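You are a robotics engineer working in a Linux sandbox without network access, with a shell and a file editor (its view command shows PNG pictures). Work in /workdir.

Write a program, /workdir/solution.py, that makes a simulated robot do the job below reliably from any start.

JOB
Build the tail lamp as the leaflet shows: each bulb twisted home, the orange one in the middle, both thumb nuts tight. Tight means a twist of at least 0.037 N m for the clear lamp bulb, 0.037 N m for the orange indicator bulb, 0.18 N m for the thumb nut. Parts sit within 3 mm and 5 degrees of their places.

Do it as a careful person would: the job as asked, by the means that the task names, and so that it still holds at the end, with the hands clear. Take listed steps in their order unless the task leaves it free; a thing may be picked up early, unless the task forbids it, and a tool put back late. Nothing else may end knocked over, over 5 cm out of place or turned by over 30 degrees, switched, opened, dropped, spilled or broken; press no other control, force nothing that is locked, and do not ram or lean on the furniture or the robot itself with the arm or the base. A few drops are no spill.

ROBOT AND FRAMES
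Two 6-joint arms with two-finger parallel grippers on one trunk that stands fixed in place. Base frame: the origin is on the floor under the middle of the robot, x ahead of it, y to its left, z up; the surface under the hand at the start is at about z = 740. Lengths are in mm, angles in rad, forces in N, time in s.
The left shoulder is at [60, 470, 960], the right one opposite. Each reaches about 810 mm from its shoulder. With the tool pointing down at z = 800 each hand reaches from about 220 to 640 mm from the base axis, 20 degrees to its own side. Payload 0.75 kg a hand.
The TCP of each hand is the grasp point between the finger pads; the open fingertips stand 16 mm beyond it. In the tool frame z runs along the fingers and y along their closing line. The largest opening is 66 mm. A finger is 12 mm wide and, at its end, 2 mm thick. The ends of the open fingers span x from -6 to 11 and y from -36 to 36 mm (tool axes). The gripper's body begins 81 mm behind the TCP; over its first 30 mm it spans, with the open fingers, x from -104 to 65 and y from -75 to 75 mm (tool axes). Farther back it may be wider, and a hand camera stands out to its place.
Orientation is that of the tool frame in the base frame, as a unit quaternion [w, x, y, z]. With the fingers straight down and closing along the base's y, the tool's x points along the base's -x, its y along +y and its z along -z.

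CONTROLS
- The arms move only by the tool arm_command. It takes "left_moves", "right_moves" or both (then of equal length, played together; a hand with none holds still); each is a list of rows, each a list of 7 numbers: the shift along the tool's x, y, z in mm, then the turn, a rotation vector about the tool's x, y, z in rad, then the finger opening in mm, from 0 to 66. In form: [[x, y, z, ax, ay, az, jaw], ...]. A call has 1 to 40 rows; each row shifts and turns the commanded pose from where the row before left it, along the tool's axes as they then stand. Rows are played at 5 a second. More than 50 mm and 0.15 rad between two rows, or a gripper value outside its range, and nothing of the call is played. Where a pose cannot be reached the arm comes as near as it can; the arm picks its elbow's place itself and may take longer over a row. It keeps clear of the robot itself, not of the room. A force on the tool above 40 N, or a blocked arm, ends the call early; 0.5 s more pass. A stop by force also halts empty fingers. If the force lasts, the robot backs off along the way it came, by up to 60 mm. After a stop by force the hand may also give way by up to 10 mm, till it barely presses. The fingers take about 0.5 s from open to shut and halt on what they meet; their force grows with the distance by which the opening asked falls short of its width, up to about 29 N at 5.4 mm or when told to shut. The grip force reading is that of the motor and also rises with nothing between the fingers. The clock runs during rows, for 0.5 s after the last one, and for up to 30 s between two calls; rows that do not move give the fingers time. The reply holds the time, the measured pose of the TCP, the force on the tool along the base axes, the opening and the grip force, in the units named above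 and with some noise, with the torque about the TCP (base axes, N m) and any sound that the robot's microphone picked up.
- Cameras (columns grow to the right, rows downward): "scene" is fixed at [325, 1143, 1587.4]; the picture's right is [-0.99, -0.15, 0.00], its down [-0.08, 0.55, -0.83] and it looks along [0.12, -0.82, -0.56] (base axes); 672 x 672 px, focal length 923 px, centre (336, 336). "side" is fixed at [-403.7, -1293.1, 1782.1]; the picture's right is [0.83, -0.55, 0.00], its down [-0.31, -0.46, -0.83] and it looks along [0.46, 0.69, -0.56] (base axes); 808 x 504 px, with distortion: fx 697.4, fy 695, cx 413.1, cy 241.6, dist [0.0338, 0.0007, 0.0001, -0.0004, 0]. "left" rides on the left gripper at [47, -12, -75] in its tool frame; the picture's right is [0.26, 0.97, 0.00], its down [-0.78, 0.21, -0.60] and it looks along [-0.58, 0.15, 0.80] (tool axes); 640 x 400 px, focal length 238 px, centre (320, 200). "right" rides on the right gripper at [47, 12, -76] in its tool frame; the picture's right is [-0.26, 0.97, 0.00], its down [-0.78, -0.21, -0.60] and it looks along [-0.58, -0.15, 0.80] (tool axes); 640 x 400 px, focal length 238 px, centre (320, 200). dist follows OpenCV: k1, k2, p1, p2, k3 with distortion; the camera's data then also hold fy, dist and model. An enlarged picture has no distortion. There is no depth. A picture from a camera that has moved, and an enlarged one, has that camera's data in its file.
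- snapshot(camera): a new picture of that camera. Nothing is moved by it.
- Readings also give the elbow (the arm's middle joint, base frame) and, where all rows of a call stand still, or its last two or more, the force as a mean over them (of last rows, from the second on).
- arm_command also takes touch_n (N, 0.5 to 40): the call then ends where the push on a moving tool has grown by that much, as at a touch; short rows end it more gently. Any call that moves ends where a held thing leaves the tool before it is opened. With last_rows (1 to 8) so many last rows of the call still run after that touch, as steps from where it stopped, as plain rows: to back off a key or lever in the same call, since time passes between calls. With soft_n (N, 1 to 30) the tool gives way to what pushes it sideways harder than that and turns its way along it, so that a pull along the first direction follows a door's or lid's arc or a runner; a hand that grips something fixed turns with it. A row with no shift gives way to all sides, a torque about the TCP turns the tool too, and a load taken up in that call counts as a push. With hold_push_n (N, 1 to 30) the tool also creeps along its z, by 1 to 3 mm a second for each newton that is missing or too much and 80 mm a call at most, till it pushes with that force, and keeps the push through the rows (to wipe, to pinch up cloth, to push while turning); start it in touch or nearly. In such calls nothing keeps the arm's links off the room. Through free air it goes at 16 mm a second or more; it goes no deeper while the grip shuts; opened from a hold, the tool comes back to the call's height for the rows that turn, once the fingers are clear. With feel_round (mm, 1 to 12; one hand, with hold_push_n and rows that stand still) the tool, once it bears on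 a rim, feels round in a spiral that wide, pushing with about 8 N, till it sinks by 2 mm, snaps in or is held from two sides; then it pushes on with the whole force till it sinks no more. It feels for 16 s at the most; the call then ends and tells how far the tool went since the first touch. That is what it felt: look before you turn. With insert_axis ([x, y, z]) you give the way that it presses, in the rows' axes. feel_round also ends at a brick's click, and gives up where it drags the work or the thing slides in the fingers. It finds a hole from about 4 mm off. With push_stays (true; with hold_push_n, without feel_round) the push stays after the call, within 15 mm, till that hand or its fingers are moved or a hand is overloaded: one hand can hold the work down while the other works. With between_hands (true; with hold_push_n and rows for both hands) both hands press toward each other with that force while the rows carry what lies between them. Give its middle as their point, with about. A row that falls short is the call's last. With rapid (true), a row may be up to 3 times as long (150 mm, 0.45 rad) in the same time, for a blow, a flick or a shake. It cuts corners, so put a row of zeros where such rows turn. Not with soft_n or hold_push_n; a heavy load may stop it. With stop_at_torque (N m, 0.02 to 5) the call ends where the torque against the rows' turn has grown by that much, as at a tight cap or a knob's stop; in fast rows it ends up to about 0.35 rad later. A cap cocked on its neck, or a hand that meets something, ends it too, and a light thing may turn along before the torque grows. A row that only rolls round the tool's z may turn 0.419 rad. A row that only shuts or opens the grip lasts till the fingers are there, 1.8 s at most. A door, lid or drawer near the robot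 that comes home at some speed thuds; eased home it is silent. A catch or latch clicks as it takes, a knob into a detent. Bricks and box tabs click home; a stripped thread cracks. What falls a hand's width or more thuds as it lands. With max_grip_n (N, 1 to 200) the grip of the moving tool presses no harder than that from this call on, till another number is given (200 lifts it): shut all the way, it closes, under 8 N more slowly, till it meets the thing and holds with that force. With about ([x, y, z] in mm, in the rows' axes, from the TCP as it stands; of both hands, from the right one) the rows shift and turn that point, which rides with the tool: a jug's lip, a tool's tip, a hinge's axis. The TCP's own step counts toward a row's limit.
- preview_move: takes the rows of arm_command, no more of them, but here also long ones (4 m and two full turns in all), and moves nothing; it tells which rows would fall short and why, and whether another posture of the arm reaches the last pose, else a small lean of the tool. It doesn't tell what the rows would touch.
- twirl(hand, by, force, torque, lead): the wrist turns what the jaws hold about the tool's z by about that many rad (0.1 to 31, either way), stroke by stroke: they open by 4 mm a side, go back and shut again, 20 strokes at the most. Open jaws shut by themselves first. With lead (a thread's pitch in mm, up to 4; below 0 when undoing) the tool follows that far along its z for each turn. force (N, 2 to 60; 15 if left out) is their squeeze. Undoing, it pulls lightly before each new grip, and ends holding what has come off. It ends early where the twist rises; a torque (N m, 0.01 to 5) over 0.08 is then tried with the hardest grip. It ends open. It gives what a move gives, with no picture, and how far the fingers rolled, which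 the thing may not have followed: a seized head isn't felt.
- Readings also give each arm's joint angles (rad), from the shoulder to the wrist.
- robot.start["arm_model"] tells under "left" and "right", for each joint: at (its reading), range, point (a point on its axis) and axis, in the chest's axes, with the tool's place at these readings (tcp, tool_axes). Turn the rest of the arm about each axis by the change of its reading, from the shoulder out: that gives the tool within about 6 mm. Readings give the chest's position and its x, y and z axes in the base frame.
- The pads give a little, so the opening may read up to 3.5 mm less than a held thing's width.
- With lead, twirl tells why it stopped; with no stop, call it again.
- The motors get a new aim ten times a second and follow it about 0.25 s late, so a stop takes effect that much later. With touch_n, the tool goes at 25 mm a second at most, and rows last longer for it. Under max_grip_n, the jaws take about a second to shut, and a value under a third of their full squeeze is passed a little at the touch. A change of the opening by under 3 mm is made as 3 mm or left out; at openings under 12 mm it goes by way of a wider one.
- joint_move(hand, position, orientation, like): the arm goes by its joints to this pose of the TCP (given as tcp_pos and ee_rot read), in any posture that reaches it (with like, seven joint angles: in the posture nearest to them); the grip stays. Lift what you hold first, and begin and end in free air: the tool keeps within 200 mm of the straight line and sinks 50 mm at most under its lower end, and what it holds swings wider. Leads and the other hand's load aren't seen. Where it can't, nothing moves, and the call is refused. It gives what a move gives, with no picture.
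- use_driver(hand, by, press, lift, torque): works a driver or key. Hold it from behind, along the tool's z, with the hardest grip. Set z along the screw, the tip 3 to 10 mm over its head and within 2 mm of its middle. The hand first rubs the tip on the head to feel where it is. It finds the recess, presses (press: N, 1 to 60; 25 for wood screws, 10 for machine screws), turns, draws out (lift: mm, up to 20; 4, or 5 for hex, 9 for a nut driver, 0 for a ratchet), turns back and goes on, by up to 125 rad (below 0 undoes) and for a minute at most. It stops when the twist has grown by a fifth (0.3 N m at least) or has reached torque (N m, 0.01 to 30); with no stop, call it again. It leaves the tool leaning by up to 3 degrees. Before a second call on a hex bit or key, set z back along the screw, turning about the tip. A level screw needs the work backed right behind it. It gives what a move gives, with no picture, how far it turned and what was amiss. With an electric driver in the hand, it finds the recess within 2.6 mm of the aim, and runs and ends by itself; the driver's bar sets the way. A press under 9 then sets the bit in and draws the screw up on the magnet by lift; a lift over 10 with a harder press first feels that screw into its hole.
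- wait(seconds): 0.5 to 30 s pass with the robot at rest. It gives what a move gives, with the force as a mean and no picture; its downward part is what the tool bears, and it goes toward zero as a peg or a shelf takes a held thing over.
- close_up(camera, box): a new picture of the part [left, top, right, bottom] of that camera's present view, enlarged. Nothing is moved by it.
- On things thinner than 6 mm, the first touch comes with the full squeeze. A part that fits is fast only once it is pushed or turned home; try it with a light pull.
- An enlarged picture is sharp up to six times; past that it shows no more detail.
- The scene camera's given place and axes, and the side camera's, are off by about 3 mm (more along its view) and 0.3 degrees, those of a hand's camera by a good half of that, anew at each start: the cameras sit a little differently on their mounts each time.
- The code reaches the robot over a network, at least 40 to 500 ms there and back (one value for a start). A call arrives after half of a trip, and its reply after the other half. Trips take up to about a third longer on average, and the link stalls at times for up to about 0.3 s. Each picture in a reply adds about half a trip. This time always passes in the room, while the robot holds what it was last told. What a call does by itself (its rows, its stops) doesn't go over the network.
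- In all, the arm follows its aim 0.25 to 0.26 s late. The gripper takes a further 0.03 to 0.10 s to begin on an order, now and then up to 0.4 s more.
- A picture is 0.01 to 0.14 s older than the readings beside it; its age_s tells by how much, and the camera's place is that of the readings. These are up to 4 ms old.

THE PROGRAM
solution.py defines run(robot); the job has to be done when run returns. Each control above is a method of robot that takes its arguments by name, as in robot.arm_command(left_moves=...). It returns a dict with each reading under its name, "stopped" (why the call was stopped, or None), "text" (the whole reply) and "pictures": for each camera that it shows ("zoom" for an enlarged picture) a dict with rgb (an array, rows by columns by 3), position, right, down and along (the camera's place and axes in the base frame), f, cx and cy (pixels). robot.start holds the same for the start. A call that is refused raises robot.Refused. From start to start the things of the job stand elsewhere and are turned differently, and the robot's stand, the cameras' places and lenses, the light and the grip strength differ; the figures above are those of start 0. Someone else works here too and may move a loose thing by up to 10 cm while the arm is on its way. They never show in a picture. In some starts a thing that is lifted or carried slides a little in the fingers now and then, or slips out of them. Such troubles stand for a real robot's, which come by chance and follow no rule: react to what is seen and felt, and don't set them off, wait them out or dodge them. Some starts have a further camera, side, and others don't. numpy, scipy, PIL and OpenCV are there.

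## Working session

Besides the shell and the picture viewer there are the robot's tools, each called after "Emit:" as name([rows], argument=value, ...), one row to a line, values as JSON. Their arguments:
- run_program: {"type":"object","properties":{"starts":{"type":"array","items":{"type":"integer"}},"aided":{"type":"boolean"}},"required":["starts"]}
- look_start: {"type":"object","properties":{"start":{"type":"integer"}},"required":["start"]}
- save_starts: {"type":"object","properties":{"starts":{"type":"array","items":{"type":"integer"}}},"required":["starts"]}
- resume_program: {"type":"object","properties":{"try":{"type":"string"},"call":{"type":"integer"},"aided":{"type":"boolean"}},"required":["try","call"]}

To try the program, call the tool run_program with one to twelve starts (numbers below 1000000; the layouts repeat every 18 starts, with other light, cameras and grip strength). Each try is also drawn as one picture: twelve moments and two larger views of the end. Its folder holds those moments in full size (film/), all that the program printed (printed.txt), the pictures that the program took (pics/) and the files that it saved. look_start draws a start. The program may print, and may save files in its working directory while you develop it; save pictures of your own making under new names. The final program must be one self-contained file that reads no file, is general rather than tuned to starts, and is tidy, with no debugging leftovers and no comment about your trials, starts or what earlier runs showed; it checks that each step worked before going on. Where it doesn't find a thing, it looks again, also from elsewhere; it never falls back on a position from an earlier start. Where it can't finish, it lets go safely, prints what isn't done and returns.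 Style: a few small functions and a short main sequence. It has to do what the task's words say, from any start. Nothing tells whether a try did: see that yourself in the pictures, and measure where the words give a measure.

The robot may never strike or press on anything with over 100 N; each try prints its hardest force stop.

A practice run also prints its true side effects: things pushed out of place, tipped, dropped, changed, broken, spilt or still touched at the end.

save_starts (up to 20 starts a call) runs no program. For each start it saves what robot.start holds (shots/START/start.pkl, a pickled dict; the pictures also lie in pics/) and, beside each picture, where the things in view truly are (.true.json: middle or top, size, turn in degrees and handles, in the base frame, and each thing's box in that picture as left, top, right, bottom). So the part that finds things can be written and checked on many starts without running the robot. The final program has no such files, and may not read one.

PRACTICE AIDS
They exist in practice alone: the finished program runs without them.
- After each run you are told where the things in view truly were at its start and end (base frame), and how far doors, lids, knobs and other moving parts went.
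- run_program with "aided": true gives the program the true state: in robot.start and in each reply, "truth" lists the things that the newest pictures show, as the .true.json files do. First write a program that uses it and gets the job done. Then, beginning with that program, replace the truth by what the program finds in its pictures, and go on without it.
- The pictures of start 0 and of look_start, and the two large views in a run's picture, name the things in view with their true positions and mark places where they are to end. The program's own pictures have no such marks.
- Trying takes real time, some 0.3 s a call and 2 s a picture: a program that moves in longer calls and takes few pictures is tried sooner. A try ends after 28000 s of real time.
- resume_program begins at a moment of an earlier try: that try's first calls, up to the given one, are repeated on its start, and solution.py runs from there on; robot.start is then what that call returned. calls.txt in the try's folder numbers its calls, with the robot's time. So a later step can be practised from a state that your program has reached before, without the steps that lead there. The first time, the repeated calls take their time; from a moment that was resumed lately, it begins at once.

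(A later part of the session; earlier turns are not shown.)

View /workdir/runs/002_start0/bulbs2.png

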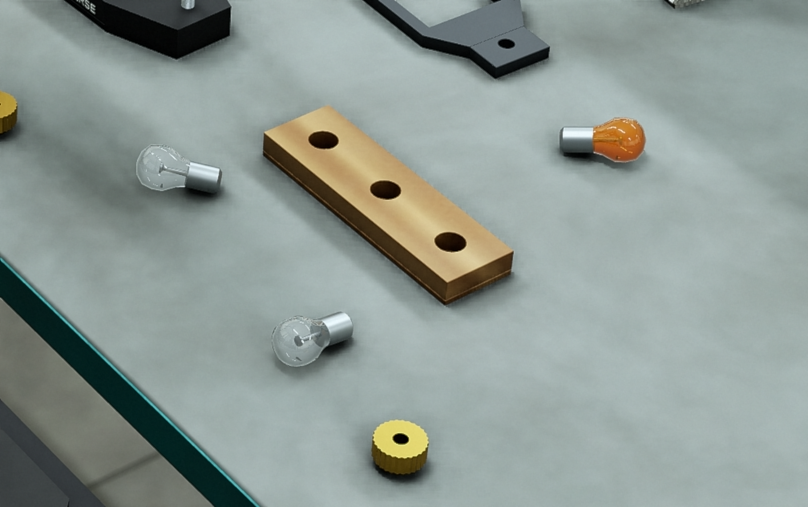

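View /workdir/runs/002_start0/film.png

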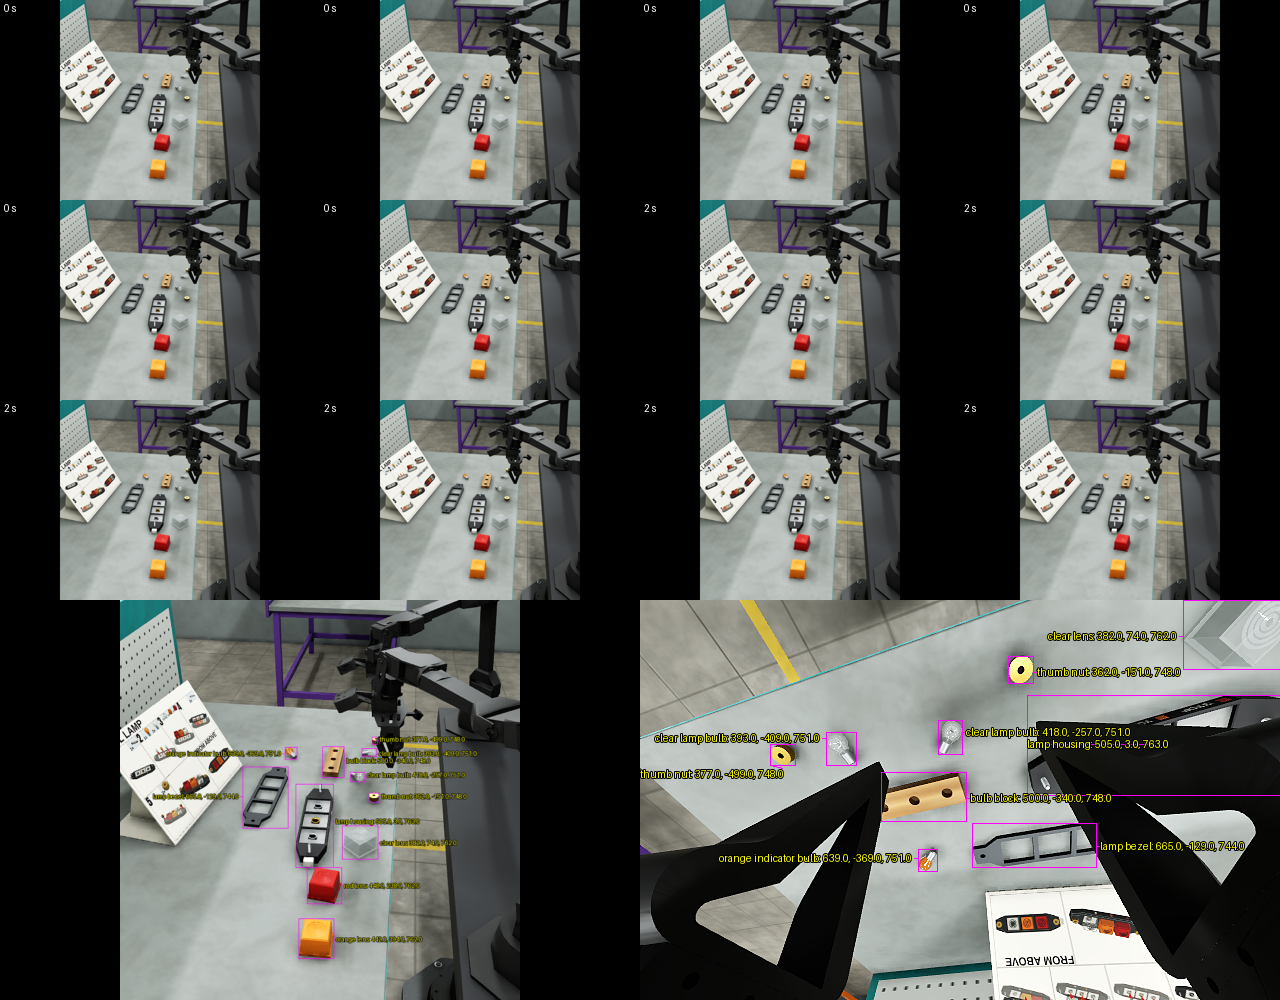

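```bash
cd /workdir; cat > solution.py <<'E'
import numpy as np, cv2, time
from scipy.spatial.transform import Rotation as Rot
def run(robot):
    def show(tag,r,t0):
        q=r['right_ee_rot']; R=Rot.from_quat([*q[1:],q[0]])
        e=np.degrees((R*Rot.from_quat([0,1,0,0]).inv()).as_rotvec()).round(2)
        print(tag,r['time_s'],r['right_tcp_pos'],e,r['right_force'],r['right_moment'],r['right_width'],r['right_grip_force'],r['right_joint angles'],r['stopped'],list(r['pictures']),round(time.time()-t0,2))
    def go(tag,rows,**k):
        t0=time.time(); r=robot.arm_command(right_moves=rows,**k); show(tag,r,t0); return r
    show('start',robot.start,time.time())
    Z=[0,0,0,0,0,0,66]
    r=go('zero',[Z]); print(r['text']); print(type(r['pictures']))
    go('zero',[Z]*5)
    go('down100',[[0,0,25,0,0,0,66]]*4)
    go('zero',[Z]*5)
    go('zero',[Z]*5)
    for i in range(8): go('x-1',[[-1,0,0,0,0,0,66],Z])
    for i in range(8): go('x+1',[[1,0,0,0,0,0,66],Z])
    for i in range(8): go('y+1',[[0,1,0,0,0,0,66],Z])
    for i in range(8): go('y-1',[[0,-1,0,0,0,0,66],Z])
    for i in range(8): go('z+1',[[0,0,1,0,0,0,66],Z])
    for i in range(8): go('z-1',[[0,0,-1,0,0,0,66],Z])
    go('up100',[[0,0,-25,0,0,0,66]]*4)
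    r=robot.preview_move(right_moves=[[-500,0,0,0,0,0,66]]); print(r)
    r=robot.preview_move(right_moves=[[-50,0,0,0,0,0,66]]); print(r)
    t0=time.time(); r=robot.joint_move(hand='right',position=[400,-200,900],orientation=[0,0,1,0]); show('jm',r,t0); print(r['text'])
    t0=time.time(); r=robot.wait(seconds=2); show('wait',r,t0); print(r['text'])
    t0=time.time(); r=robot.snapshot(camera='right'); print(r.keys(),r['text'],time.time()-t0)
    r=go('close',[[0,0,0,0,0,0,0]]);print(r['text'])
    t0=time.time(); r=robot.snapshot(camera='right'); print(r.keys(),r['text'],time.time()-t0)
    r=go('26',[[0,0,0,0,0,0,26]])
    t0=time.time(); r=robot.snapshot(camera='right')
    t0=time.time(); r=robot.close_up(camera='right',box=[160,50,480,250]); print(r.keys(),r['text'],time.time()-t0)
E
```

```text
(no output)
```

Emit:
run_program(starts=[0], aided=true)

```text
start 0: the program ran to its end; ended at 75 s after 64 calls; force stops 0; side effects: none; picture: runs/003_start0/film.png
truly, at the start (base frame, mm): lamp housing middle [505.0, 3.0, 763.0], turned -87.0 degrees; red lens middle [448.0, 238.0, 762.0], turned -97.0 degrees; orange lens middle [442.0, 394.0, 762.0], turned -88.0 degrees; clear lens middle [382.0, 74.0, 762.0], turned 47.0 degrees; lamp bezel middle [665.0, -129.0, 744.0], turned -92.0 degrees; clear lamp bulb middle [393.0, -409.0, 751.0], turned 45.0 degrees; orange indicator bulb middle [639.0, -369.0, 751.0], turned 174.0 degrees; clear lamp bulb middle [418.0, -257.0, 751.0], turned -84.0 degrees; thumb nut middle [362.0, -151.0, 748.0], turned -166.0 degrees; thumb nut middle [377.0, -499.0, 748.0], turned 7.0 degrees; bulb block middle [500.0, -340.0, 748.0], turned -90.0 degrees
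truly, at the end (base frame, mm): lamp housing middle [505.0, 3.0, 763.0], turned -87.0 degrees; red lens middle [448.0, 238.0, 762.0], turned -97.0 degrees; orange lens middle [442.0, 394.0, 762.0], turned -88.0 degrees; clear lens middle [382.0, 74.0, 762.0], turned 47.0 degrees; lamp bezel middle [665.0, -129.0, 744.0], turned -92.0 degrees; clear lamp bulb middle [393.0, -409.0, 751.0], turned 45.0 degrees; orange indicator bulb middle [639.0, -369.0, 751.0], turned 174.0 degrees; clear lamp bulb middle [418.0, -257.0, 751.0], turned -84.0 degrees; thumb nut middle [362.0, -151.0, 748.0], turned -166.0 degrees; thumb nut middle [377.0, -499.0, 748.0], turned 7.0 degrees; bulb block middle [500.0, -340.0, 748.0], turned -90.0 degrees
9.9]
chest position: [0.0, -0.1, 960.0]
chest axes: [[1.0, 0.0, 0.0], [0.0, 1.0, 0.0], [0.0, 0.0, 1.0]]
wait 70.4 [397.0, -200.3, 895.4] [-0.69  0.57  0.11] [-3.2, -1.3, 2.8] [-0.03, 0.06, -0.13] 65.9 0.2 [0.675, 0.361, 0.0, 1.637, -0.002, 1.159, 0.674] None [] 1.07
time_s: 70.4
left_tcp_pos: [328.3, 130.7, 1042.9]
left_ee_rot: [-0.008, 0.002, 1.0, 0.01]
left_force: [-0.2, 0.0, -0.3]
left_mean force: [-0.19, 0.29, 0.02]
left_moment: [0.02, -0.01, -0.01]
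left_width: 65.9
left_grip_force: 0.0
left_joint angles: [0.901, 0.271, 0.0, 1.267, 0.002, 1.628, 0.895]
left_elbow: [146.0, 362.0, 1233.1]
right_tcp_pos: [397.0, -200.3, 895.4]
right_ee_rot: [-0.005, -0.001, 1.0, -0.006]
right_force: [-3.2, -1.3, 2.8]
right_mean force: [-2.43, -1.09, 2.6]
right_moment: [-0.03, 0.06, -0.13]
right_width: 65.9
right_grip_force: 0.2
right_joint angles: [0.675, 0.361, 0.0, 1.637, -0.002, 1.159, 0.674]
right_elbow: [185.9, -368.9, 1219.9]
chest position: [0.0, -0.1, 960.0]
chest axes: [[1.0, 0.0, 0.0], [0.0, 1.0, 0.0], [0.0, 0.0, 1.0]]
dict_keys(['stopped', 'text', 'taken', 'truth', 'pictures']) taken 0.875049352645874
close 72.1 [396.6, -200.4, 895.2] [-0.69  0.69  0.23] [-3.3, -1.6, 1.6] [-0.02, -0.12, -0.1] 0.0 22.7 [0.675, 0.361, 0.0, 1.637, 0.0, 1.161, 0.672] None [] 0.63
time_s: 72.1
left_tcp_pos: [328.3, 130.7, 1042.8]
left_ee_rot: [-0.008, 0.002, 1.0, 0.01]
left_force: [-0.3, 0.3, 0.6]
left_mean force: [-0.43, 0.26, -0.1]
left_moment: [0.01, 0.0, 0.0]
left_width: 65.9
left_grip_force: 0.0
left_joint angles: [0.901, 0.271, 0.0, 1.267, 0.002, 1.628, 0.895]
left_elbow: [146.0, 362.0, 1233.1]
right_tcp_pos: [396.6, -200.4, 895.2]
right_ee_rot: [-0.006, -0.002, 1.0, -0.006]
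right_force: [-3.3, -1.6, 1.6]
right_mean force: [-2.85, -1.39, 1.83]
right_moment: [-0.02, -0.12, -0.1]
right_width: 0.0
right_grip_force: 22.7
right_joint angles: [0.675, 0.361, 0.0, 1.637, 0.0, 1.161, 0.672]
right_elbow: [186.1, -369.0, 1219.1]
right joints allow a turn about the tool's z of: [2.269, -3.665]
chest position: [0.0, -0.1, 960.0]
chest axes: [[1.0, 0.0, 0.0], [0.0, 1.0, 0.0], [0.0, 0.0, 1.0]]
dict_keys(['stopped', 'text', 'taken', 'truth', 'pictures']) taken 0.5906960964202881
26 73.7 [397.5, -199.8, 895.1] [-0.46  0.46  0.23] [0.7, 0.2, 2.7] [0.0, 0.13, -0.09] 26.0 0.0 [0.675, 0.363, 0.0, 1.637, 0.0, 1.155, 0.672] None [] 0.55
dict_keys(['stopped', 'text', '2.00 times; it has an f, cx and cy of its own', 'truth', 'pictures']) 2.00 times; it has an f, cx and cy of its own 0.610140323638916
```

```bash
cd /workdir; grep -v -E '^(left_|right_|chest|time_s)' runs/003_start0/printed.txt | cut -c1-400 | awk '{ if ($1 ~ /^[xyz][+-]1$/) print $1,$3,$4,$5,$6,$7,$8,$9; else print }'; ls runs/003_start0/pics
```

```text
start 0.0 [358.5, -214.1, 991.9] [-0.8   0.8   0.23] [1.1, 0.1, 0.3] [0.0, 0.0, 0.0] 65.9 0.1 [0.709, 0.147, 0.0, 1.614, 0.0, 1.401, 0.705] None ['scene', 'right', 'left', 'side'] 0.0
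zero 0.9 [358.4, -214.4, 992.0] [-0.92  0.92  0.23] [-2.6, -1.8, -1.9] [0.09, -0.05, 0.04] 65.9 0.0 [0.709, 0.147, 0.0, 1.614, -0.002, 1.403, 0.705] None [] 0.5
right joints allow a turn about the tool's z of: [2.269, -3.665]
<class 'dict'>
zero 2.7 [358.4, -214.4, 992.0] [-0.92  0.92  0.23] [-2.0, -2.4, -1.3] [0.09, -0.01, 0.0] 65.9 0.0 [0.709, 0.147, 0.0, 1.614, -0.002, 1.403, 0.705] None [] 0.87
down100 4.3 [359.1, -214.7, 897.9] [-0.46  0.46  0.11] [0.8, 0.0, 4.2] [-0.04, 0.06, 0.04] 65.9 0.0 [0.707, 0.243, 0.0, 1.812, -0.002, 1.098, 0.705] None [] 0.82
zero 6.1 [359.5, -214.5, 896.2] [-0.46  0.34  0.11] [1.0, -0.8, 2.5] [-0.01, 0.1, 0.07] 65.9 0.0 [0.707, 0.246, 0.0, 1.813, -0.002, 1.093, 0.705] None [] 0.81
zero 7.8 [359.3, -214.6, 895.9] [-0.46  0.34  0.11] [0.6, -0.2, 2.3] [-0.04, 0.08, 0.01] 65.9 0.1 [0.709, 0.246, 0.0, 1.813, -0.002, 1.093, 0.705] None [] 1.06
x-1 [359.1, -214.7, 895.8] [-0.46 0.34 0.11] [-0.5,
x-1 [358.5, -214.8, 894.3] [-0.69 0.57 0.11] [-4.8,
x-1 [358.6, -214.8, 893.9] [-0.69 0.69 0.11] [-5.0,
x-1 [358.9, -214.6, 893.2] [-0.92 0.8 0.11] [-7.3,
x-1 [359.1, -214.7, 893.1] [-0.92 0.8 0.23] [-7.5,
x-1 [360.6, -215.0, 892.8] [-0.92 0.8 0.11] [-8.2,
x-1 [361.7, -215.0, 893.7] [-0.92 0.8 0.11] [-7.3,
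x-1 [362.5, -214.6, 893.0] [-0.92 0.8 0.23] [-5.8,
x+1 [362.7, -214.6, 893.0] [-0.92 0.8 0.11] [-3.7,
x+1 [362.8, -214.6, 893.0] [-0.92 0.8 0.11] [-0.8,
x+1 [362.7, -214.6, 893.0] [-0.92 0.8 0.11] [3.9,
x+1 [362.4, -214.8, 892.4] [-0.92 0.92 0.11] [5.4,
x+1 [362.0, -214.9, 891.6] [-0.92 0.92 0.11] [5.3,
x+1 [361.9, -214.9, 891.5] [-0.92 0.92 0.11] [3.9,
x+1 [360.4, -215.9, 890.0] [-1.03 1.03 0.23] [7.1,
x+1 [359.6, -216.2, 888.9] [-1.15 1.15 0.23] [7.7,
y+1 [358.9, -215.7, 888.9] [-1.15 1.15 0.23] [7.3,
y+1 [358.2, -214.7, 889.0] [-1.15 1.15 0.23] [1.5,
y+1 [357.3, -214.0, 889.2] [-1.26 1.15 0.34] [-2.6,
y+1 [357.4, -213.9, 889.4] [-1.26 1.15 0.34] [-2.1,
y+1 [357.7, -213.2, 890.2] [-1.15 1.15 0.34] [-3.3,
y+1 [357.6, -212.0, 890.7] [-1.15 1.03 0.34] [-4.2,
y+1 [357.7, -211.8, 890.8] [-1.15 1.03 0.34] [-4.5,
y+1 [357.5, -210.4, 892.1] [-1.03 0.92 0.34] [-6.1,
y-1 [357.6, -210.3, 892.2] [-1.03 0.92 0.34] [-1.0,
y-1 [357.6, -210.2, 892.2] [-1.03 0.8 0.34] [-0.6,
y-1 [357.7, -210.1, 892.1] [-0.92 0.8 0.34] [-0.4,
y-1 [357.7, -210.1, 891.8] [-0.92 0.8 0.34] [4.5,
y-1 [356.9, -210.6, 891.0] [-1.03 0.92 0.34] [5.6,
y-1 [356.9, -210.6, 890.9] [-1.03 0.92 0.34] [4.1,
y-1 [356.9, -211.1, 890.6] [-1.03 0.92 0.23] [5.5,
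y-1 [357.0, -211.6, 890.5] [-1.03 0.92 0.23] [6.7,
z+1 [357.0, -212.6, 889.4] [-1.03 0.92 0.23] [5.8,
z+1 [357.1, -212.6, 889.2] [-1.03 0.92 0.23] [4.5,
z+1 [357.3, -212.5, 889.0] [-0.92 0.8 0.23] [4.0,
z+1 [357.3, -212.6, 888.9] [-0.92 0.8 0.23] [2.9,
z+1 [357.5, -212.1, 889.0] [-0.8 0.69 0.23] [3.3,
z+1 [357.8, -211.9, 888.8] [-0.69 0.57 0.23] [2.2,
z+1 [357.3, -212.8, 887.4] [-0.69 0.57 0.23] [2.3,
z+1 [357.7, -212.5, 887.2] [-0.57 0.46 0.23] [0.5,
z-1 [357.8, -212.9, 887.1] [-0.57 0.46 0.23] [0.5,
z-1 [357.3, -213.5, 887.0] [-0.8 0.57 0.23] [0.4,
z-1 [357.0, -213.8, 886.9] [-0.92 0.69 0.23] [1.1,
z-1 [356.1, -214.4, 886.9] [-1.15 1.03 0.23] [-0.7,
z-1 [356.2, -214.4, 887.0] [-1.15 1.03 0.23] [-0.8,
z-1 [355.8, -214.8, 887.1] [-1.26 1.15 0.23] [-1.6,
z-1 [355.2, -215.1, 887.3] [-1.26 1.15 0.23] [0.8,
z-1 [354.9, -215.4, 887.5] [-1.37 1.26 0.23] [0.5,
up100 65.8 [356.2, -213.4, 981.7] [-1.6   1.72  0.34] [0.2, 1.6, -4.5] [0.06, -0.01, -0.07] 65.9 0.1 [0.716, 0.162, 0.0, 1.628, -0.002, 1.393, 0.709] None [] 0.89
{'stopped': None, 'text': 'right hand would fall short: row 1 (row 1: the arm is stretched; short by 305.0 mm and 0.0 rad; no clear posture reaches the last pose from here)', 'right hand would fall short': 'row 1 (row 1: the arm is stretched; short by 305.0 mm and 0.0 rad; no clear posture reaches the last pose from here)', 'truth': [{'name': 'lamp housing', 'centre': [505.0, 3.0, 763.0], 'size': 
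{'stopped': None, 'text': 'every row is in reach', 'every row is in reach': '', 'truth': [{'name': 'lamp housing', 'centre': [505.0, 3.0, 763.0], 'size': [319.0, 76.0, 46.0], 'yaw': -87.0, 'tilt': 0, 'foot_top_z': [740.0, 786.0]}, {'name': 'red lens', 'centre': [448.0, 238.0, 762.0], 'size': [63.0, 63.0, 45.0], 'yaw': -97.0, 'tilt': 0, 'foot_top_z': [740.0, 785.0]}, {'name': 'orange lens', 'centre
jm 67.7 [397.0, -200.0, 896.9] [-0.57  0.46  0.11] [-0.8, 0.8, 2.7] [-0.05, 0.06, -0.16] 65.9 0.0 [0.677, 0.358, 0.0, 1.637, -0.002, 1.161, 0.674] None [] 0.56
wait 70.4 [397.0, -200.3, 895.4] [-0.69  0.57  0.11] [-3.2, -1.3, 2.8] [-0.03, 0.06, -0.13] 65.9 0.2 [0.675, 0.361, 0.0, 1.637, -0.002, 1.159, 0.674] None [] 1.07
dict_keys(['stopped', 'text', 'taken', 'truth', 'pictures']) taken 0.875049352645874
close 72.1 [396.6, -200.4, 895.2] [-0.69  0.69  0.23] [-3.3, -1.6, 1.6] [-0.02, -0.12, -0.1] 0.0 22.7 [0.675, 0.361, 0.0, 1.637, 0.0, 1.161, 0.672] None [] 0.63
right joints allow a turn about the tool's z of: [2.269, -3.665]
dict_keys(['stopped', 'text', 'taken', 'truth', 'pictures']) taken 0.5906960964202881
26 73.7 [397.5, -199.8, 895.1] [-0.46  0.46  0.23] [0.7, 0.2, 2.7] [0.0, 0.13, -0.09] 26.0 0.0 [0.675, 0.363, 0.0, 1.637, 0.0, 1.155, 0.672] None [] 0.55
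dict_keys(['stopped', 'text', '2.00 times; it has an f, cx and cy of its own', 'truth', 'pictures']) 2.00 times; it has an f, cx and cy of its own 0.610140323638916
000_left.json
000_left.png
000_right.json
000_right.png
000_scene.json
000_scene.png
000_side.json
000_side.png
071_right.json
071_right.png
073_right.json
073_right.png
075_right.json
075_right.png
076_zoom.json
076_zoom.png
```

```bash
cd /workdir; cat > tmp/mont.py <<'E'
import cv2,numpy as np,sys
def mont(fs,cols,out,sc=1):
    ims=[cv2.imread(f) if isinstance(f,str) else f for f in fs]
    ims=[cv2.resize(i,None,fx=sc,fy=sc,interpolation=cv2.INTER_AREA) for i in ims]
    ims=[cv2.cvtColor(i,cv2.COLOR_GRAY2BGR) if i.ndim==2 else i for i in ims]
    h=max(i.shape[0] for i in ims);w=max(i.shape[1] for i in ims)
    rows=(len(ims)+cols-1)//cols
    M=np.zeros((rows*h,cols*w,3),np.uint8)
    for k,i in enumerate(ims): M[k//cols*h:k//cols*h+i.shape[0],k%cols*w:k%cols*w+i.shape[1]]=i
    cv2.imwrite(out,M)
if __name__=='__main__':
    mont(sys.argv[4:],int(sys.argv[2]),sys.argv[1],float(sys.argv[3]))
E
python3 tmp/mont.py tmp/m.png 2 1 runs/003_start0/pics/07*.png
```

```text
(no output)
```

View /workdir/tmp/m.png

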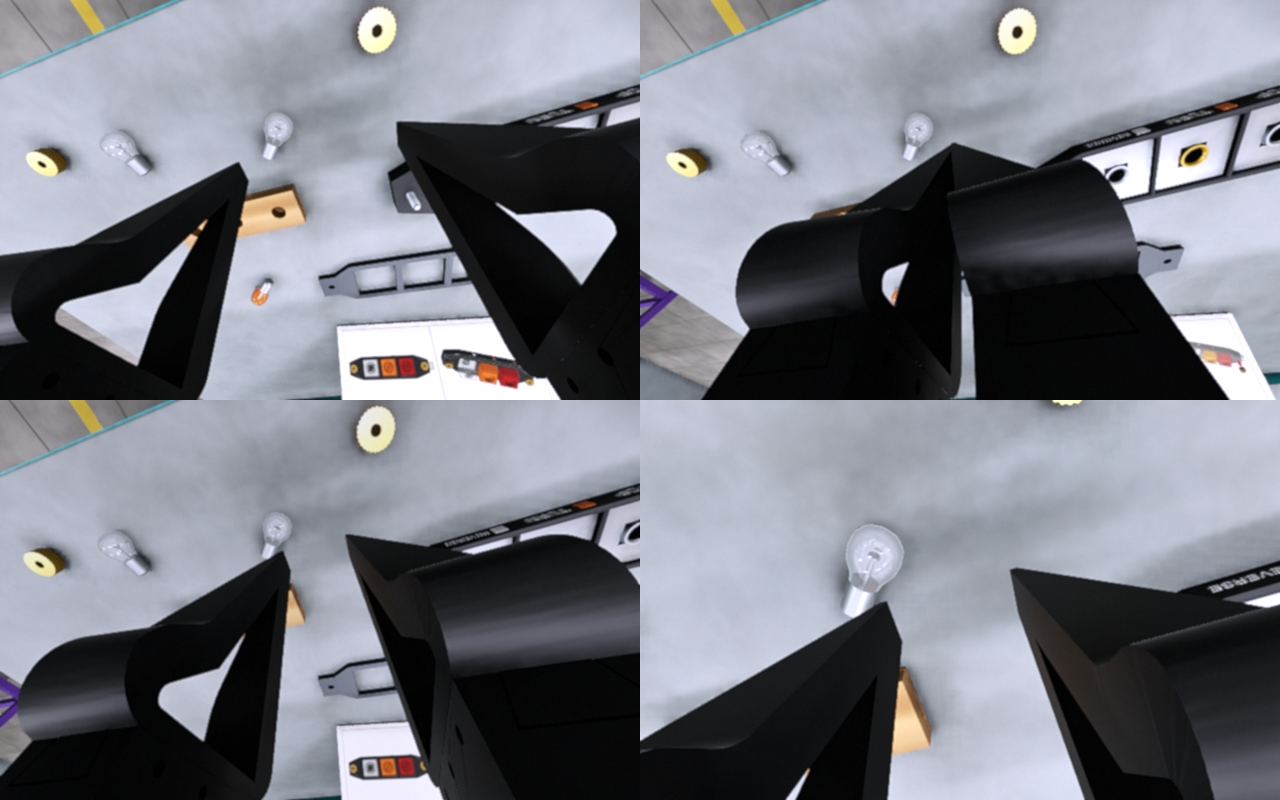

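```bash
mkdir -p /workdir/dev; cd /workdir; cat > dev/base0.py <<'E'
import numpy as np, cv2, time, pickle
from scipy.spatial.transform import Rotation as Rot
DOWN=np.diag([-1.,1,-1])
def rot(v): return Rot.from_rotvec(v).as_matrix()
def rotvec(R): return Rot.from_matrix(R).as_rotvec()
def pose(R,p):
    T=np.eye(4); T[:3,:3]=R; T[:3,3]=p; return T
def inv(T): return pose(T[:3,:3].T,-T[:3,:3].T@T[:3,3])
def rz(a): return rot([0,0,a])
class Arm:
    def __init__(s,robot,side):
        s.robot=robot; s.side=side; s.take(robot.start); s.cmd=s.read.copy(); s.jaw=66
    def take(s,r):
        s.last=r; q=r[s.side+'_ee_rot']
        s.read=pose(Rot.from_quat([*q[1:],q[0]]).as_matrix(),r[s.side+'_tcp_pos']); return r
    def rows(s,T,step=40,turn=.13):
        d=T[:3,3]-s.cmd[:3,3]; w=rotvec(s.cmd[:3,:3].T@T[:3,:3])
        n=int(max(1,np.ceil(np.linalg.norm(d)/step),np.ceil(np.linalg.norm(w)/turn)))
        out=[[*map(float,(s.cmd[:3,:3]@rot(w*i/n)).T@d/n),*map(float,w/n),float(s.jaw)] for i in range(n)]
        s.cmd=T.copy(); return out
    def play(s,rows,**k):
        for i in range(0,len(rows),40):
            r=s.take(s.robot.arm_command(**{s.side+'_moves':rows[i:i+40]},**k))
            if r['stopped']: print('STOP',r['stopped']); break
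        return r
    def go(s,T,rest=2,step=40,**k):
        return s.play(s.rows(T,step)+[[0,0,0,0,0,0,float(s.jaw)]]*rest,**k)
    def jm(s,T,like=None):
        q=Rot.from_matrix(T[:3,:3]).as_quat()
        k={} if like is None else dict(like=like)
        r=s.take(s.robot.joint_move(hand=s.side,position=[float(x) for x in T[:3,3]],orientation=[float(x) for x in (q[3],*q[:3])],**k)); s.cmd=T.copy(); return r
def project(p,X):
    d=np.asarray(X,float)-p['position']
    z=d@p['along']; return np.stack([p['cx']+p['f']*(d@p['right'])/z,p['cy']+p['f']*(d@p['down'])/z],-1)
def zoom_at(robot,cam,p,X,k):
    h,w=p['rgb'].shape[:2]; u,v=project(p,X); a,b=w/k/2,h/k/2
    u=np.clip(u,a,w-a); v=np.clip(v,b,h-b)
    return robot.close_up(camera=cam,box=[int(round(x)) for x in (u-a,v-b,u+a,v+b)])['pictures']['zoom']
E
cat > dev/e1.py <<'E'
def run(robot):
    L,R=Arm(robot,'left'),Arm(robot,'right')
    L.jm(pose(DOWN,[330,600,1080])); R.jm(pose(DOWN,[330,-600,1080]))
    out={}
    tr=robot.snapshot(camera='scene')['truth']
    out['truth']=tr
    for cam in ('scene','side'):
        p=robot.start['pictures'][cam]
        for i,t in enumerate(tr):
            c=np.array(t['centre']); a=np.radians(t['yaw']); u=np.array([np.cos(a),np.sin(a),0])
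            if t['name']=='leaflet': continue
            if t['size'][0]>200:
                out[cam,t['name'],i,0]=zoom_at(robot,cam,p,c,2.8)
                out[cam,t['name'],i,1]=zoom_at(robot,cam,p,c+95*u,6)
                out[cam,t['name'],i,2]=zoom_at(robot,cam,p,c-95*u,6)
            else: out[cam,t['name'],i,0]=zoom_at(robot,cam,p,c,6 if t['size'][0]<100 else 5)
    pickle.dump(out,open('geo.pkl','wb'))
E
cat dev/base0.py dev/e1.py > solution.py
```

```text
(no output)
```

Emit:
run_program(starts=[4,18], aided=true)

```text
start 4: the program ran to its end; ended at 19 s after 31 calls; force stops 0; side effects: none; picture: runs/004_start4/film.png
truly, at the start (base frame, mm): lamp housing middle [418.0, 12.0, 763.0], turned 93.0 degrees; red lens middle [355.0, 321.0, 762.0], turned -31.0 degrees; orange lens middle [288.0, 198.0, 762.0], turned -22.0 degrees; clear lens middle [552.0, 239.0, 762.0], turned -155.0 degrees; lamp bezel middle [537.0, 16.0, 744.0], turned -86.0 degrees; clear lamp bulb middle [559.0, -226.0, 751.0], turned -50.0 degrees; orange indicator bulb middle [294.0, -217.0, 751.0], turned 92.0 degrees; clear lamp bulb middle [543.0, -299.0, 751.0], turned -108.0 degrees; thumb nut middle [300.0, -420.0, 748.0], turned 44.0 degrees; thumb nut middle [274.0, -81.0, 748.0], turned -150.0 degrees; bulb block middle [400.0, -290.0, 748.0], turned -90.0 degrees
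truly, at the end (base frame, mm): lamp housing middle [418.0, 12.0, 763.0], turned 93.0 degrees; red lens middle [355.0, 321.0, 762.0], turned -31.0 degrees; orange lens middle [288.0, 198.0, 762.0], turned -22.0 degrees; clear lens middle [552.0, 239.0, 762.0], turned -155.0 degrees; lamp bezel middle [537.0, 16.0, 744.0], turned -86.0 degrees; clear lamp bulb middle [559.0, -226.0, 751.0], turned -50.0 degrees; orange indicator bulb middle [294.0, -217.0, 751.0], turned 92.0 degrees; clear lamp bulb middle [543.0, -299.0, 751.0], turned -108.0 degrees; thumb nut middle [300.0, -420.0, 748.0], turned 44.0 degrees; thumb nut middle [274.0, -81.0, 748.0], turned -150.0 degrees

start 18: the program ran to its end; ended at 8 s after 33 calls; force stops 0; side effects: none; picture: runs/004_start18/film.png
truly, at the start (base frame, mm): lamp housing middle [505.0, 3.0, 763.0], turned -87.0 degrees; red lens middle [448.0, 238.0, 762.0], turned -97.0 degrees; orange lens middle [442.0, 394.0, 762.0], turned -88.0 degrees; clear lens middle [382.0, 74.0, 762.0], turned 47.0 degrees; lamp bezel middle [665.0, -129.0, 744.0], turned -92.0 degrees; clear lamp bulb middle [393.0, -409.0, 751.0], turned 45.0 degrees; orange indicator bulb middle [639.0, -369.0, 751.0], turned 174.0 degrees; clear lamp bulb middle [418.0, -257.0, 751.0], turned -84.0 degrees; thumb nut middle [362.0, -151.0, 748.0], turned -166.0 degrees; thumb nut middle [377.0, -499.0, 748.0], turned 7.0 degrees; bulb block middle [500.0, -340.0, 748.0], turned -90.0 degrees
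truly, at the end (base frame, mm): lamp housing middle [505.0, 3.0, 763.0], turned -87.0 degrees; red lens middle [448.0, 238.0, 762.0], turned -97.0 degrees; orange lens middle [442.0, 394.0, 762.0], turned -88.0 degrees; clear lens middle [382.0, 74.0, 762.0], turned 47.0 degrees; lamp bezel middle [665.0, -129.0, 744.0], turned -92.0 degrees; clear lamp bulb middle [393.0, -409.0, 751.0], turned 45.0 degrees; orange indicator bulb middle [639.0, -369.0, 751.0], turned 174.0 degrees; clear lamp bulb middle [418.0, -257.0, 751.0], turned -84.0 degrees; thumb nut middle [362.0, -151.0, 748.0], turned -166.0 degrees; thumb nut middle [377.0, -499.0, 748.0], turned 7.0 degrees; bulb block middle [500.0, -340.0, 748.0], turned -90.0 degrees
```

```bash
cd /workdir; python3 - <<'E'
import pickle,sys
sys.path.insert(0,'tmp')
from mont import mont
o=pickle.load(open('runs/004_start4/geo.pkl','rb'))
print([k for k in o if k[0]=='scene'])
g=lambda *k:[v['rgb'][:,:,::-1] for kk,v in o.items() if kk[:2]==k]
mont(g('scene','lamp housing')[1:]+g('scene','red lens')+g('scene','lamp bezel')[1:2]+g('scene','clear lens')+g('scene','clear lamp bulb')[:1],3,'tmp/m.png')
E
```

```text
[('scene', 'lamp housing', 0, 0), ('scene', 'lamp housing', 0, 1), ('scene', 'lamp housing', 0, 2), ('scene', 'red lens', 1, 0), ('scene', 'orange lens', 2, 0), ('scene', 'clear lens', 3, 0), ('scene', 'lamp bezel', 4, 0), ('scene', 'lamp bezel', 4, 1), ('scene', 'lamp bezel', 4, 2), ('scene', 'clear lamp bulb', 5, 0), ('scene', 'orange indicator bulb', 6, 0), ('scene', 'clear lamp bulb', 7, 0), ('scene', 'thumb nut', 8, 0), ('scene', 'thumb nut', 9, 0)]
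```

View /workdir/tmp/m.png

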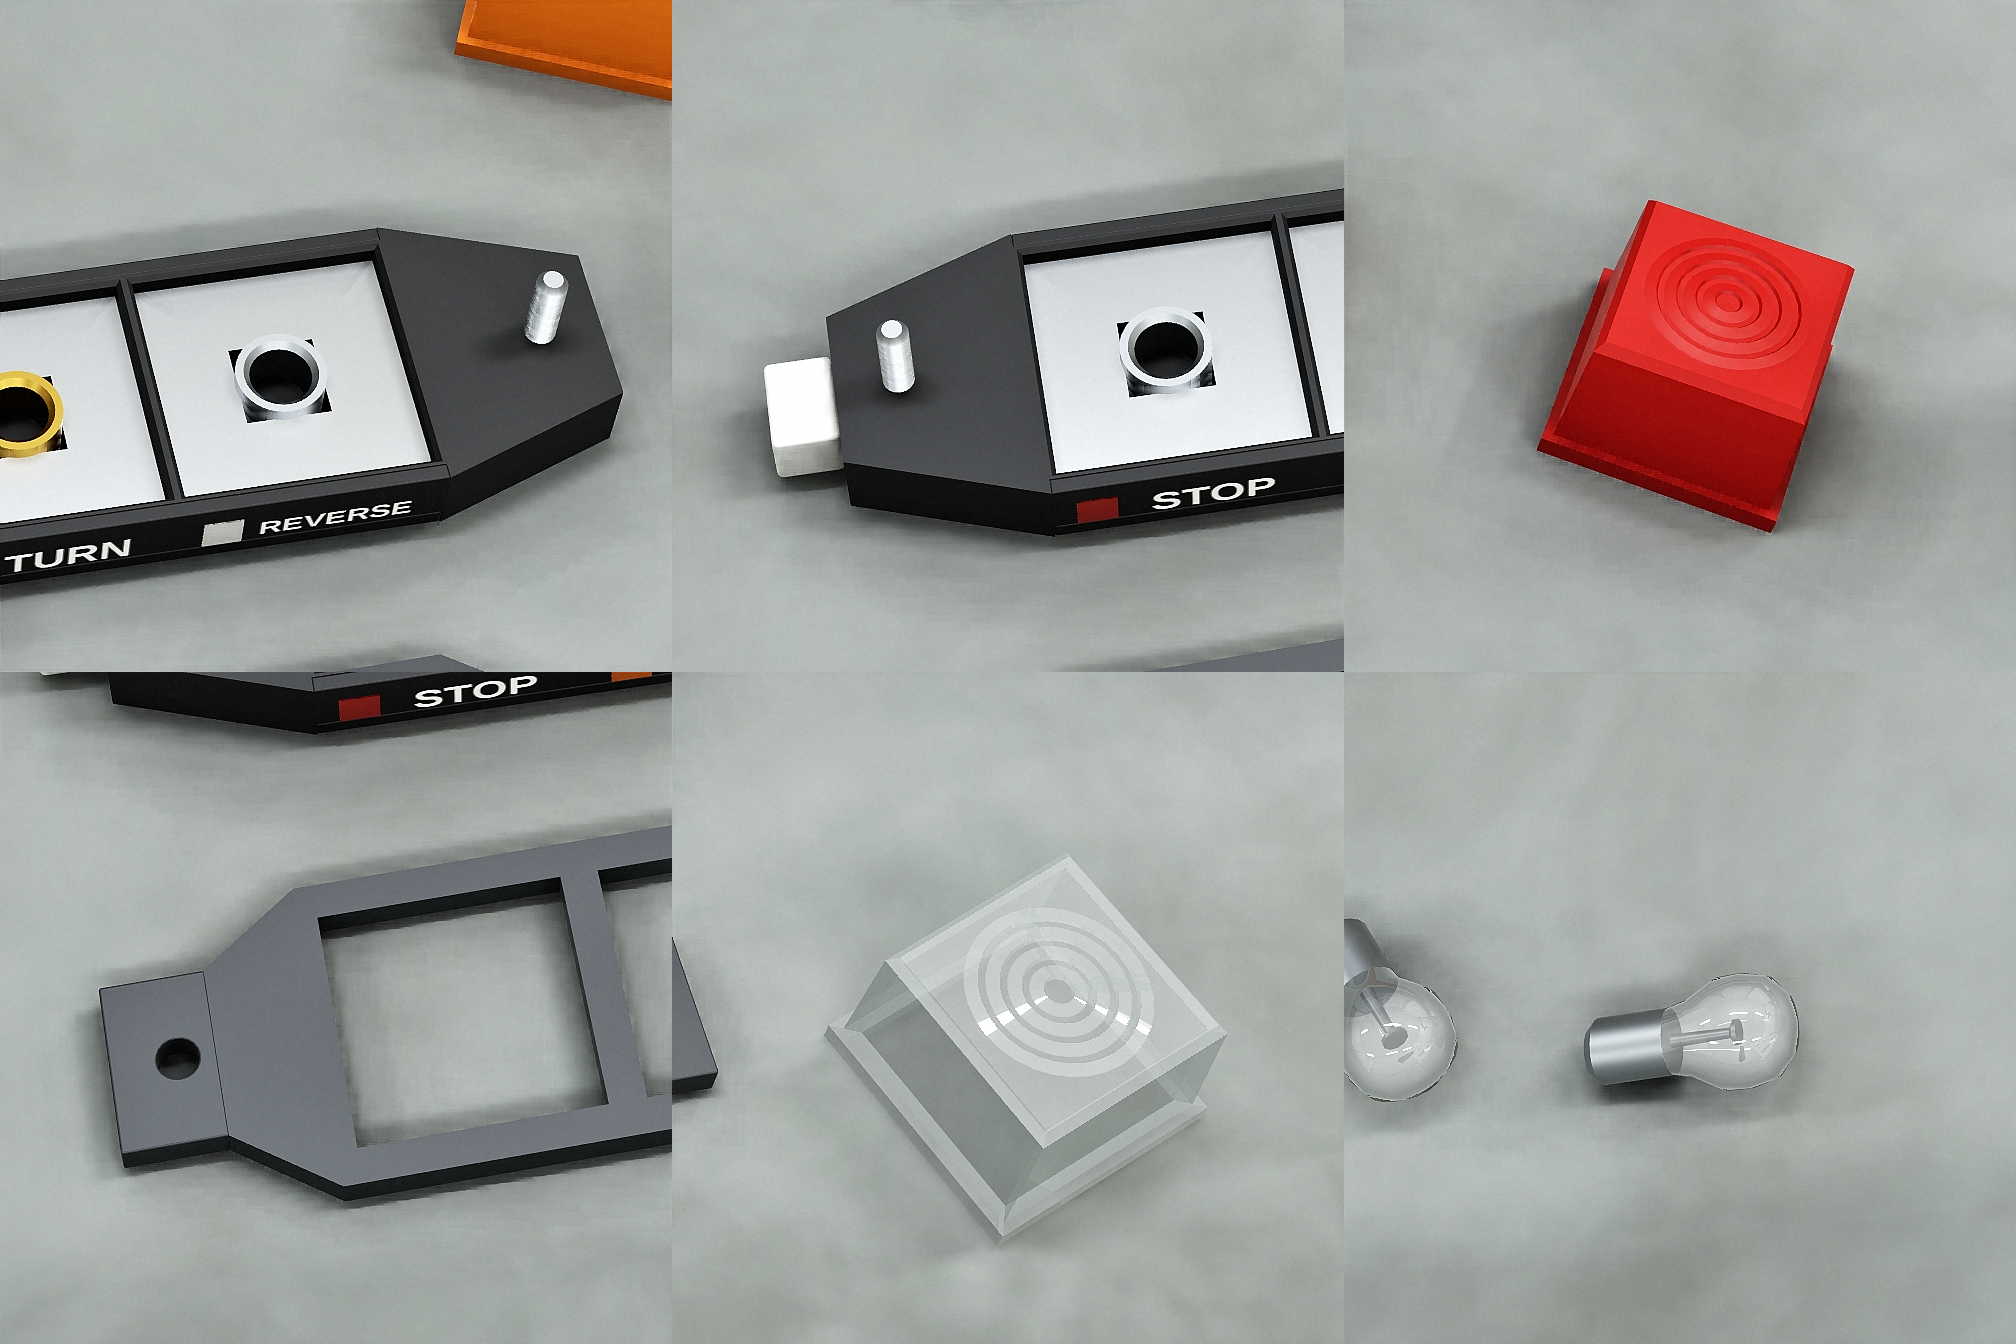

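```bash
cd /workdir; cat > tmp/g1.py <<'E'
import pickle,sys
sys.path.insert(0,'dev'); sys.path.insert(0,'tmp')
from base0 import *
from mont import mont
np.set_printoptions(precision=1,suppress=True)
o=pickle.load(open('runs/004_start4/geo.pkl','rb'))
def ray(p,u,v): return p['along']+p['right']*(u-p['cx'])/p['f']+p['down']*(v-p['cy'])/p['f']
def bp(p,u,v,z): d=ray(p,u,v); return p['position']+d*(z-p['position'][2])/d[2]
def height(p,bot,top,z0=740):
    B=bp(p,*bot,z0); zs=np.arange(700,800,.1)
    return zs[np.argmin([np.linalg.norm(bp(p,*top,z)[:2]-B[:2]) for z in zs])]-740
def loc(i,X):
    t=o['truth'][i]; return rz(-np.radians(t['yaw']))@(X-[*t['centre'][:2],740])
if __name__=='__main__':
  p=o['scene','lamp housing',0,2]; f=lambda u,v:(u-672,v)
  h=height(p,f(851,505),f(843,463)); print('h',h,height(p,f(1056,536),f(1051,491)))
  print('stud',height(p,f(899,380),f(891,329),740+h))
  for n,uv,z in [('c',(843,463),h),('c',(826,317),h),('sh',(1011,235),h),('sh',(1051,491),h),('cell',(1020,253),h),('cell',(1053,475),h),('cell',(1270,218),h),('cell2',(1281,217),h),('white',(1025,266),h-6),('stud',(891,329),46),('sock',(1166,345),h-4),('sockL',(1119,349),h-4),('sockR',(1213,343),h-4),('plug',(765,367),h-4),('plug',(778,447),h-4)]: print(n,loc(0,bp(p,*f(*uv),740+z)))
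  p=o['scene','lamp housing',0,1]
  for n,uv,z in [('c',(578,255),h),('c',(622,392),h),('sh',(378,229),h),('sh',(449,474),h),('cell',(376,247),h),('cell',(441,460),h),('stud',(553,279),46),('sock',(281,372),h-4)]: print(n,loc(0,bp(p,*uv,740+z)))
  p=o['scene','red lens',1,0]; f=lambda u,v:(u-1344,v)
  for n,uv,z in [('b',(1537,450),0),('b',(1772,532),0),('f',(1540,437),4),('f',(1777,519),4),('f',(1604,268),4),('t',(1649,200),42),('t',(1854,268),42),('t',(1592,352),42),('t',(1808,425),42),('t',(1600,338),44),('t',(1812,408),44),('c',(1729,300),45),('w',(1555,430),4),('w',(1770,503),4)]: print('lens',n,loc(1,bp(p,*f(*uv),740+z)))
  p=o['scene','lamp bezel',4,1]; f=lambda u,v:(u,v-672)
  print(height(p,f(346,1200),f(344,1186)),height(p,f(125,1167),f(122,1154)))
  for uv in [(100,989),(122,1154),(203,972),(229,1135),(295,888),(344,1186),(318,917),(357,1146),(561,877),(608,1104),(597,871),(178,1058),(156,1060),(200,1056)]: print('bez',loc(4,bp(p,*f(*uv),749)))
  p=o['scene','clear lamp bulb',5,0]; f=lambda u,v:(u-1344,v-672)
  for uv,z in [((1590,1052),747.5),((1672,1041),751),((1742,1032),753),((1798,1025),755)]: print('bulb',bp(p,*f(*uv),z),o['truth'][5])
E
python3 tmp/g1.py
```

```text
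h 21.40000000001396 23.100000000014347
stud 45.90000000001953
c [-140.2  -28.5   21.4]
c [-139.9   13.8   21.4]
sh [-90.9  30.6  21.4]
sh [-90.9 -44.5  21.4]
cell [-89.4  24.8  21.4]
cell [-89.8 -40.1  21.4]
cell [-24.9  25.   21.4]
cell2 [-22.1  24.8  21.4]
white [-88.4  24.5  15.4]
stud [-124.2   -7.4   46. ]
sock [-56.6  -5.6  17.4]
sockL [-68.4  -4.9  17.4]
sockR [-44.9  -7.   17.4]
plug [-156.6    4.2   17.4]
plug [-155.6  -19.1   17.4]
c [163.   14.5  21.4]
c [162.7 -27.6  21.4]
sh [114.   30.7  21.4]
sh [113.6 -43.8  21.4]
cell [112.1  25.3  21.4]
cell [112.6 -39.6  21.4]
stud [146.6  -6.8  46. ]
sock [80.1 -5.5 17.4]
lens b [ 34.7 -24.4   0. ]
lens b [34.5 39.   0. ]
lens f [ 33.3 -24.9   4. ]
lens f [32.9 38.8  4. ]
lens f [-29.5 -24.1   4. ]
lens t [-24.5 -20.2  42. ]
lens t [-24.7  34.6  42. ]
lens t [ 31.  -20.9  42. ]
lens t [30.6 35.4 42. ]
lens t [ 27.4 -20.3  44. ]
lens t [26.5 34.9 44. ]
lens c [ 2.1  7.1 45. ]
lens w [ 29.4 -21.9   4. ]
lens w [28.7 36.   4. ]
8.500000000011028 7.8000000000108685
bez [148.5 -12.5   9. ]
bez [148.6  29.2   9. ]
bez [124.  -12.5   9. ]
bez [123.7  29.    9. ]
bez [ 99.3 -30.2   9. ]
bez [99.6 45.9  9. ]
bez [ 95.1 -21.7   9. ]
bez [95.1 36.9  9. ]
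bez [ 36.  -21.7   9. ]
bez [36.2 37.1  9. ]
bez [ 27.2 -21.7   9. ]
bez [132.7   8.    9. ]
bez [137.8   7.6   9. ]
bez [127.6   8.5   9. ]
bulb [ 565.8 -247.4  747.5] {'name': 'clear lamp bulb', 'centre': [559.0, -226.0, 751.0], 'size': [26.0, 26.0, 48.0], 'yaw': -50.0, 'tilt': 80, 'foot_top_z': [732.0, 770.0]}
bulb [ 566.7 -228.1  751. ] {'name': 'clear lamp bulb', 'centre': [559.0, -226.0, 751.0], 'size': [26.0, 26.0, 48.0], 'yaw': -50.0, 'tilt': 80, 'foot_top_z': [732.0, 770.0]}
bulb [ 567.2 -211.8  753. ] {'name': 'clear lamp bulb', 'centre': [559.0, -226.0, 751.0], 'size': [26.0, 26.0, 48.0], 'yaw': -50.0, 'tilt': 80, 'foot_top_z': [732.0, 770.0]}
bulb [ 567.7 -198.8  755. ] {'name': 'clear lamp bulb', 'centre': [559.0, -226.0, 751.0], 'size': [26.0, 26.0, 48.0], 'yaw': -50.0, 'tilt': 80, 'foot_top_z': [732.0, 770.0]}
```

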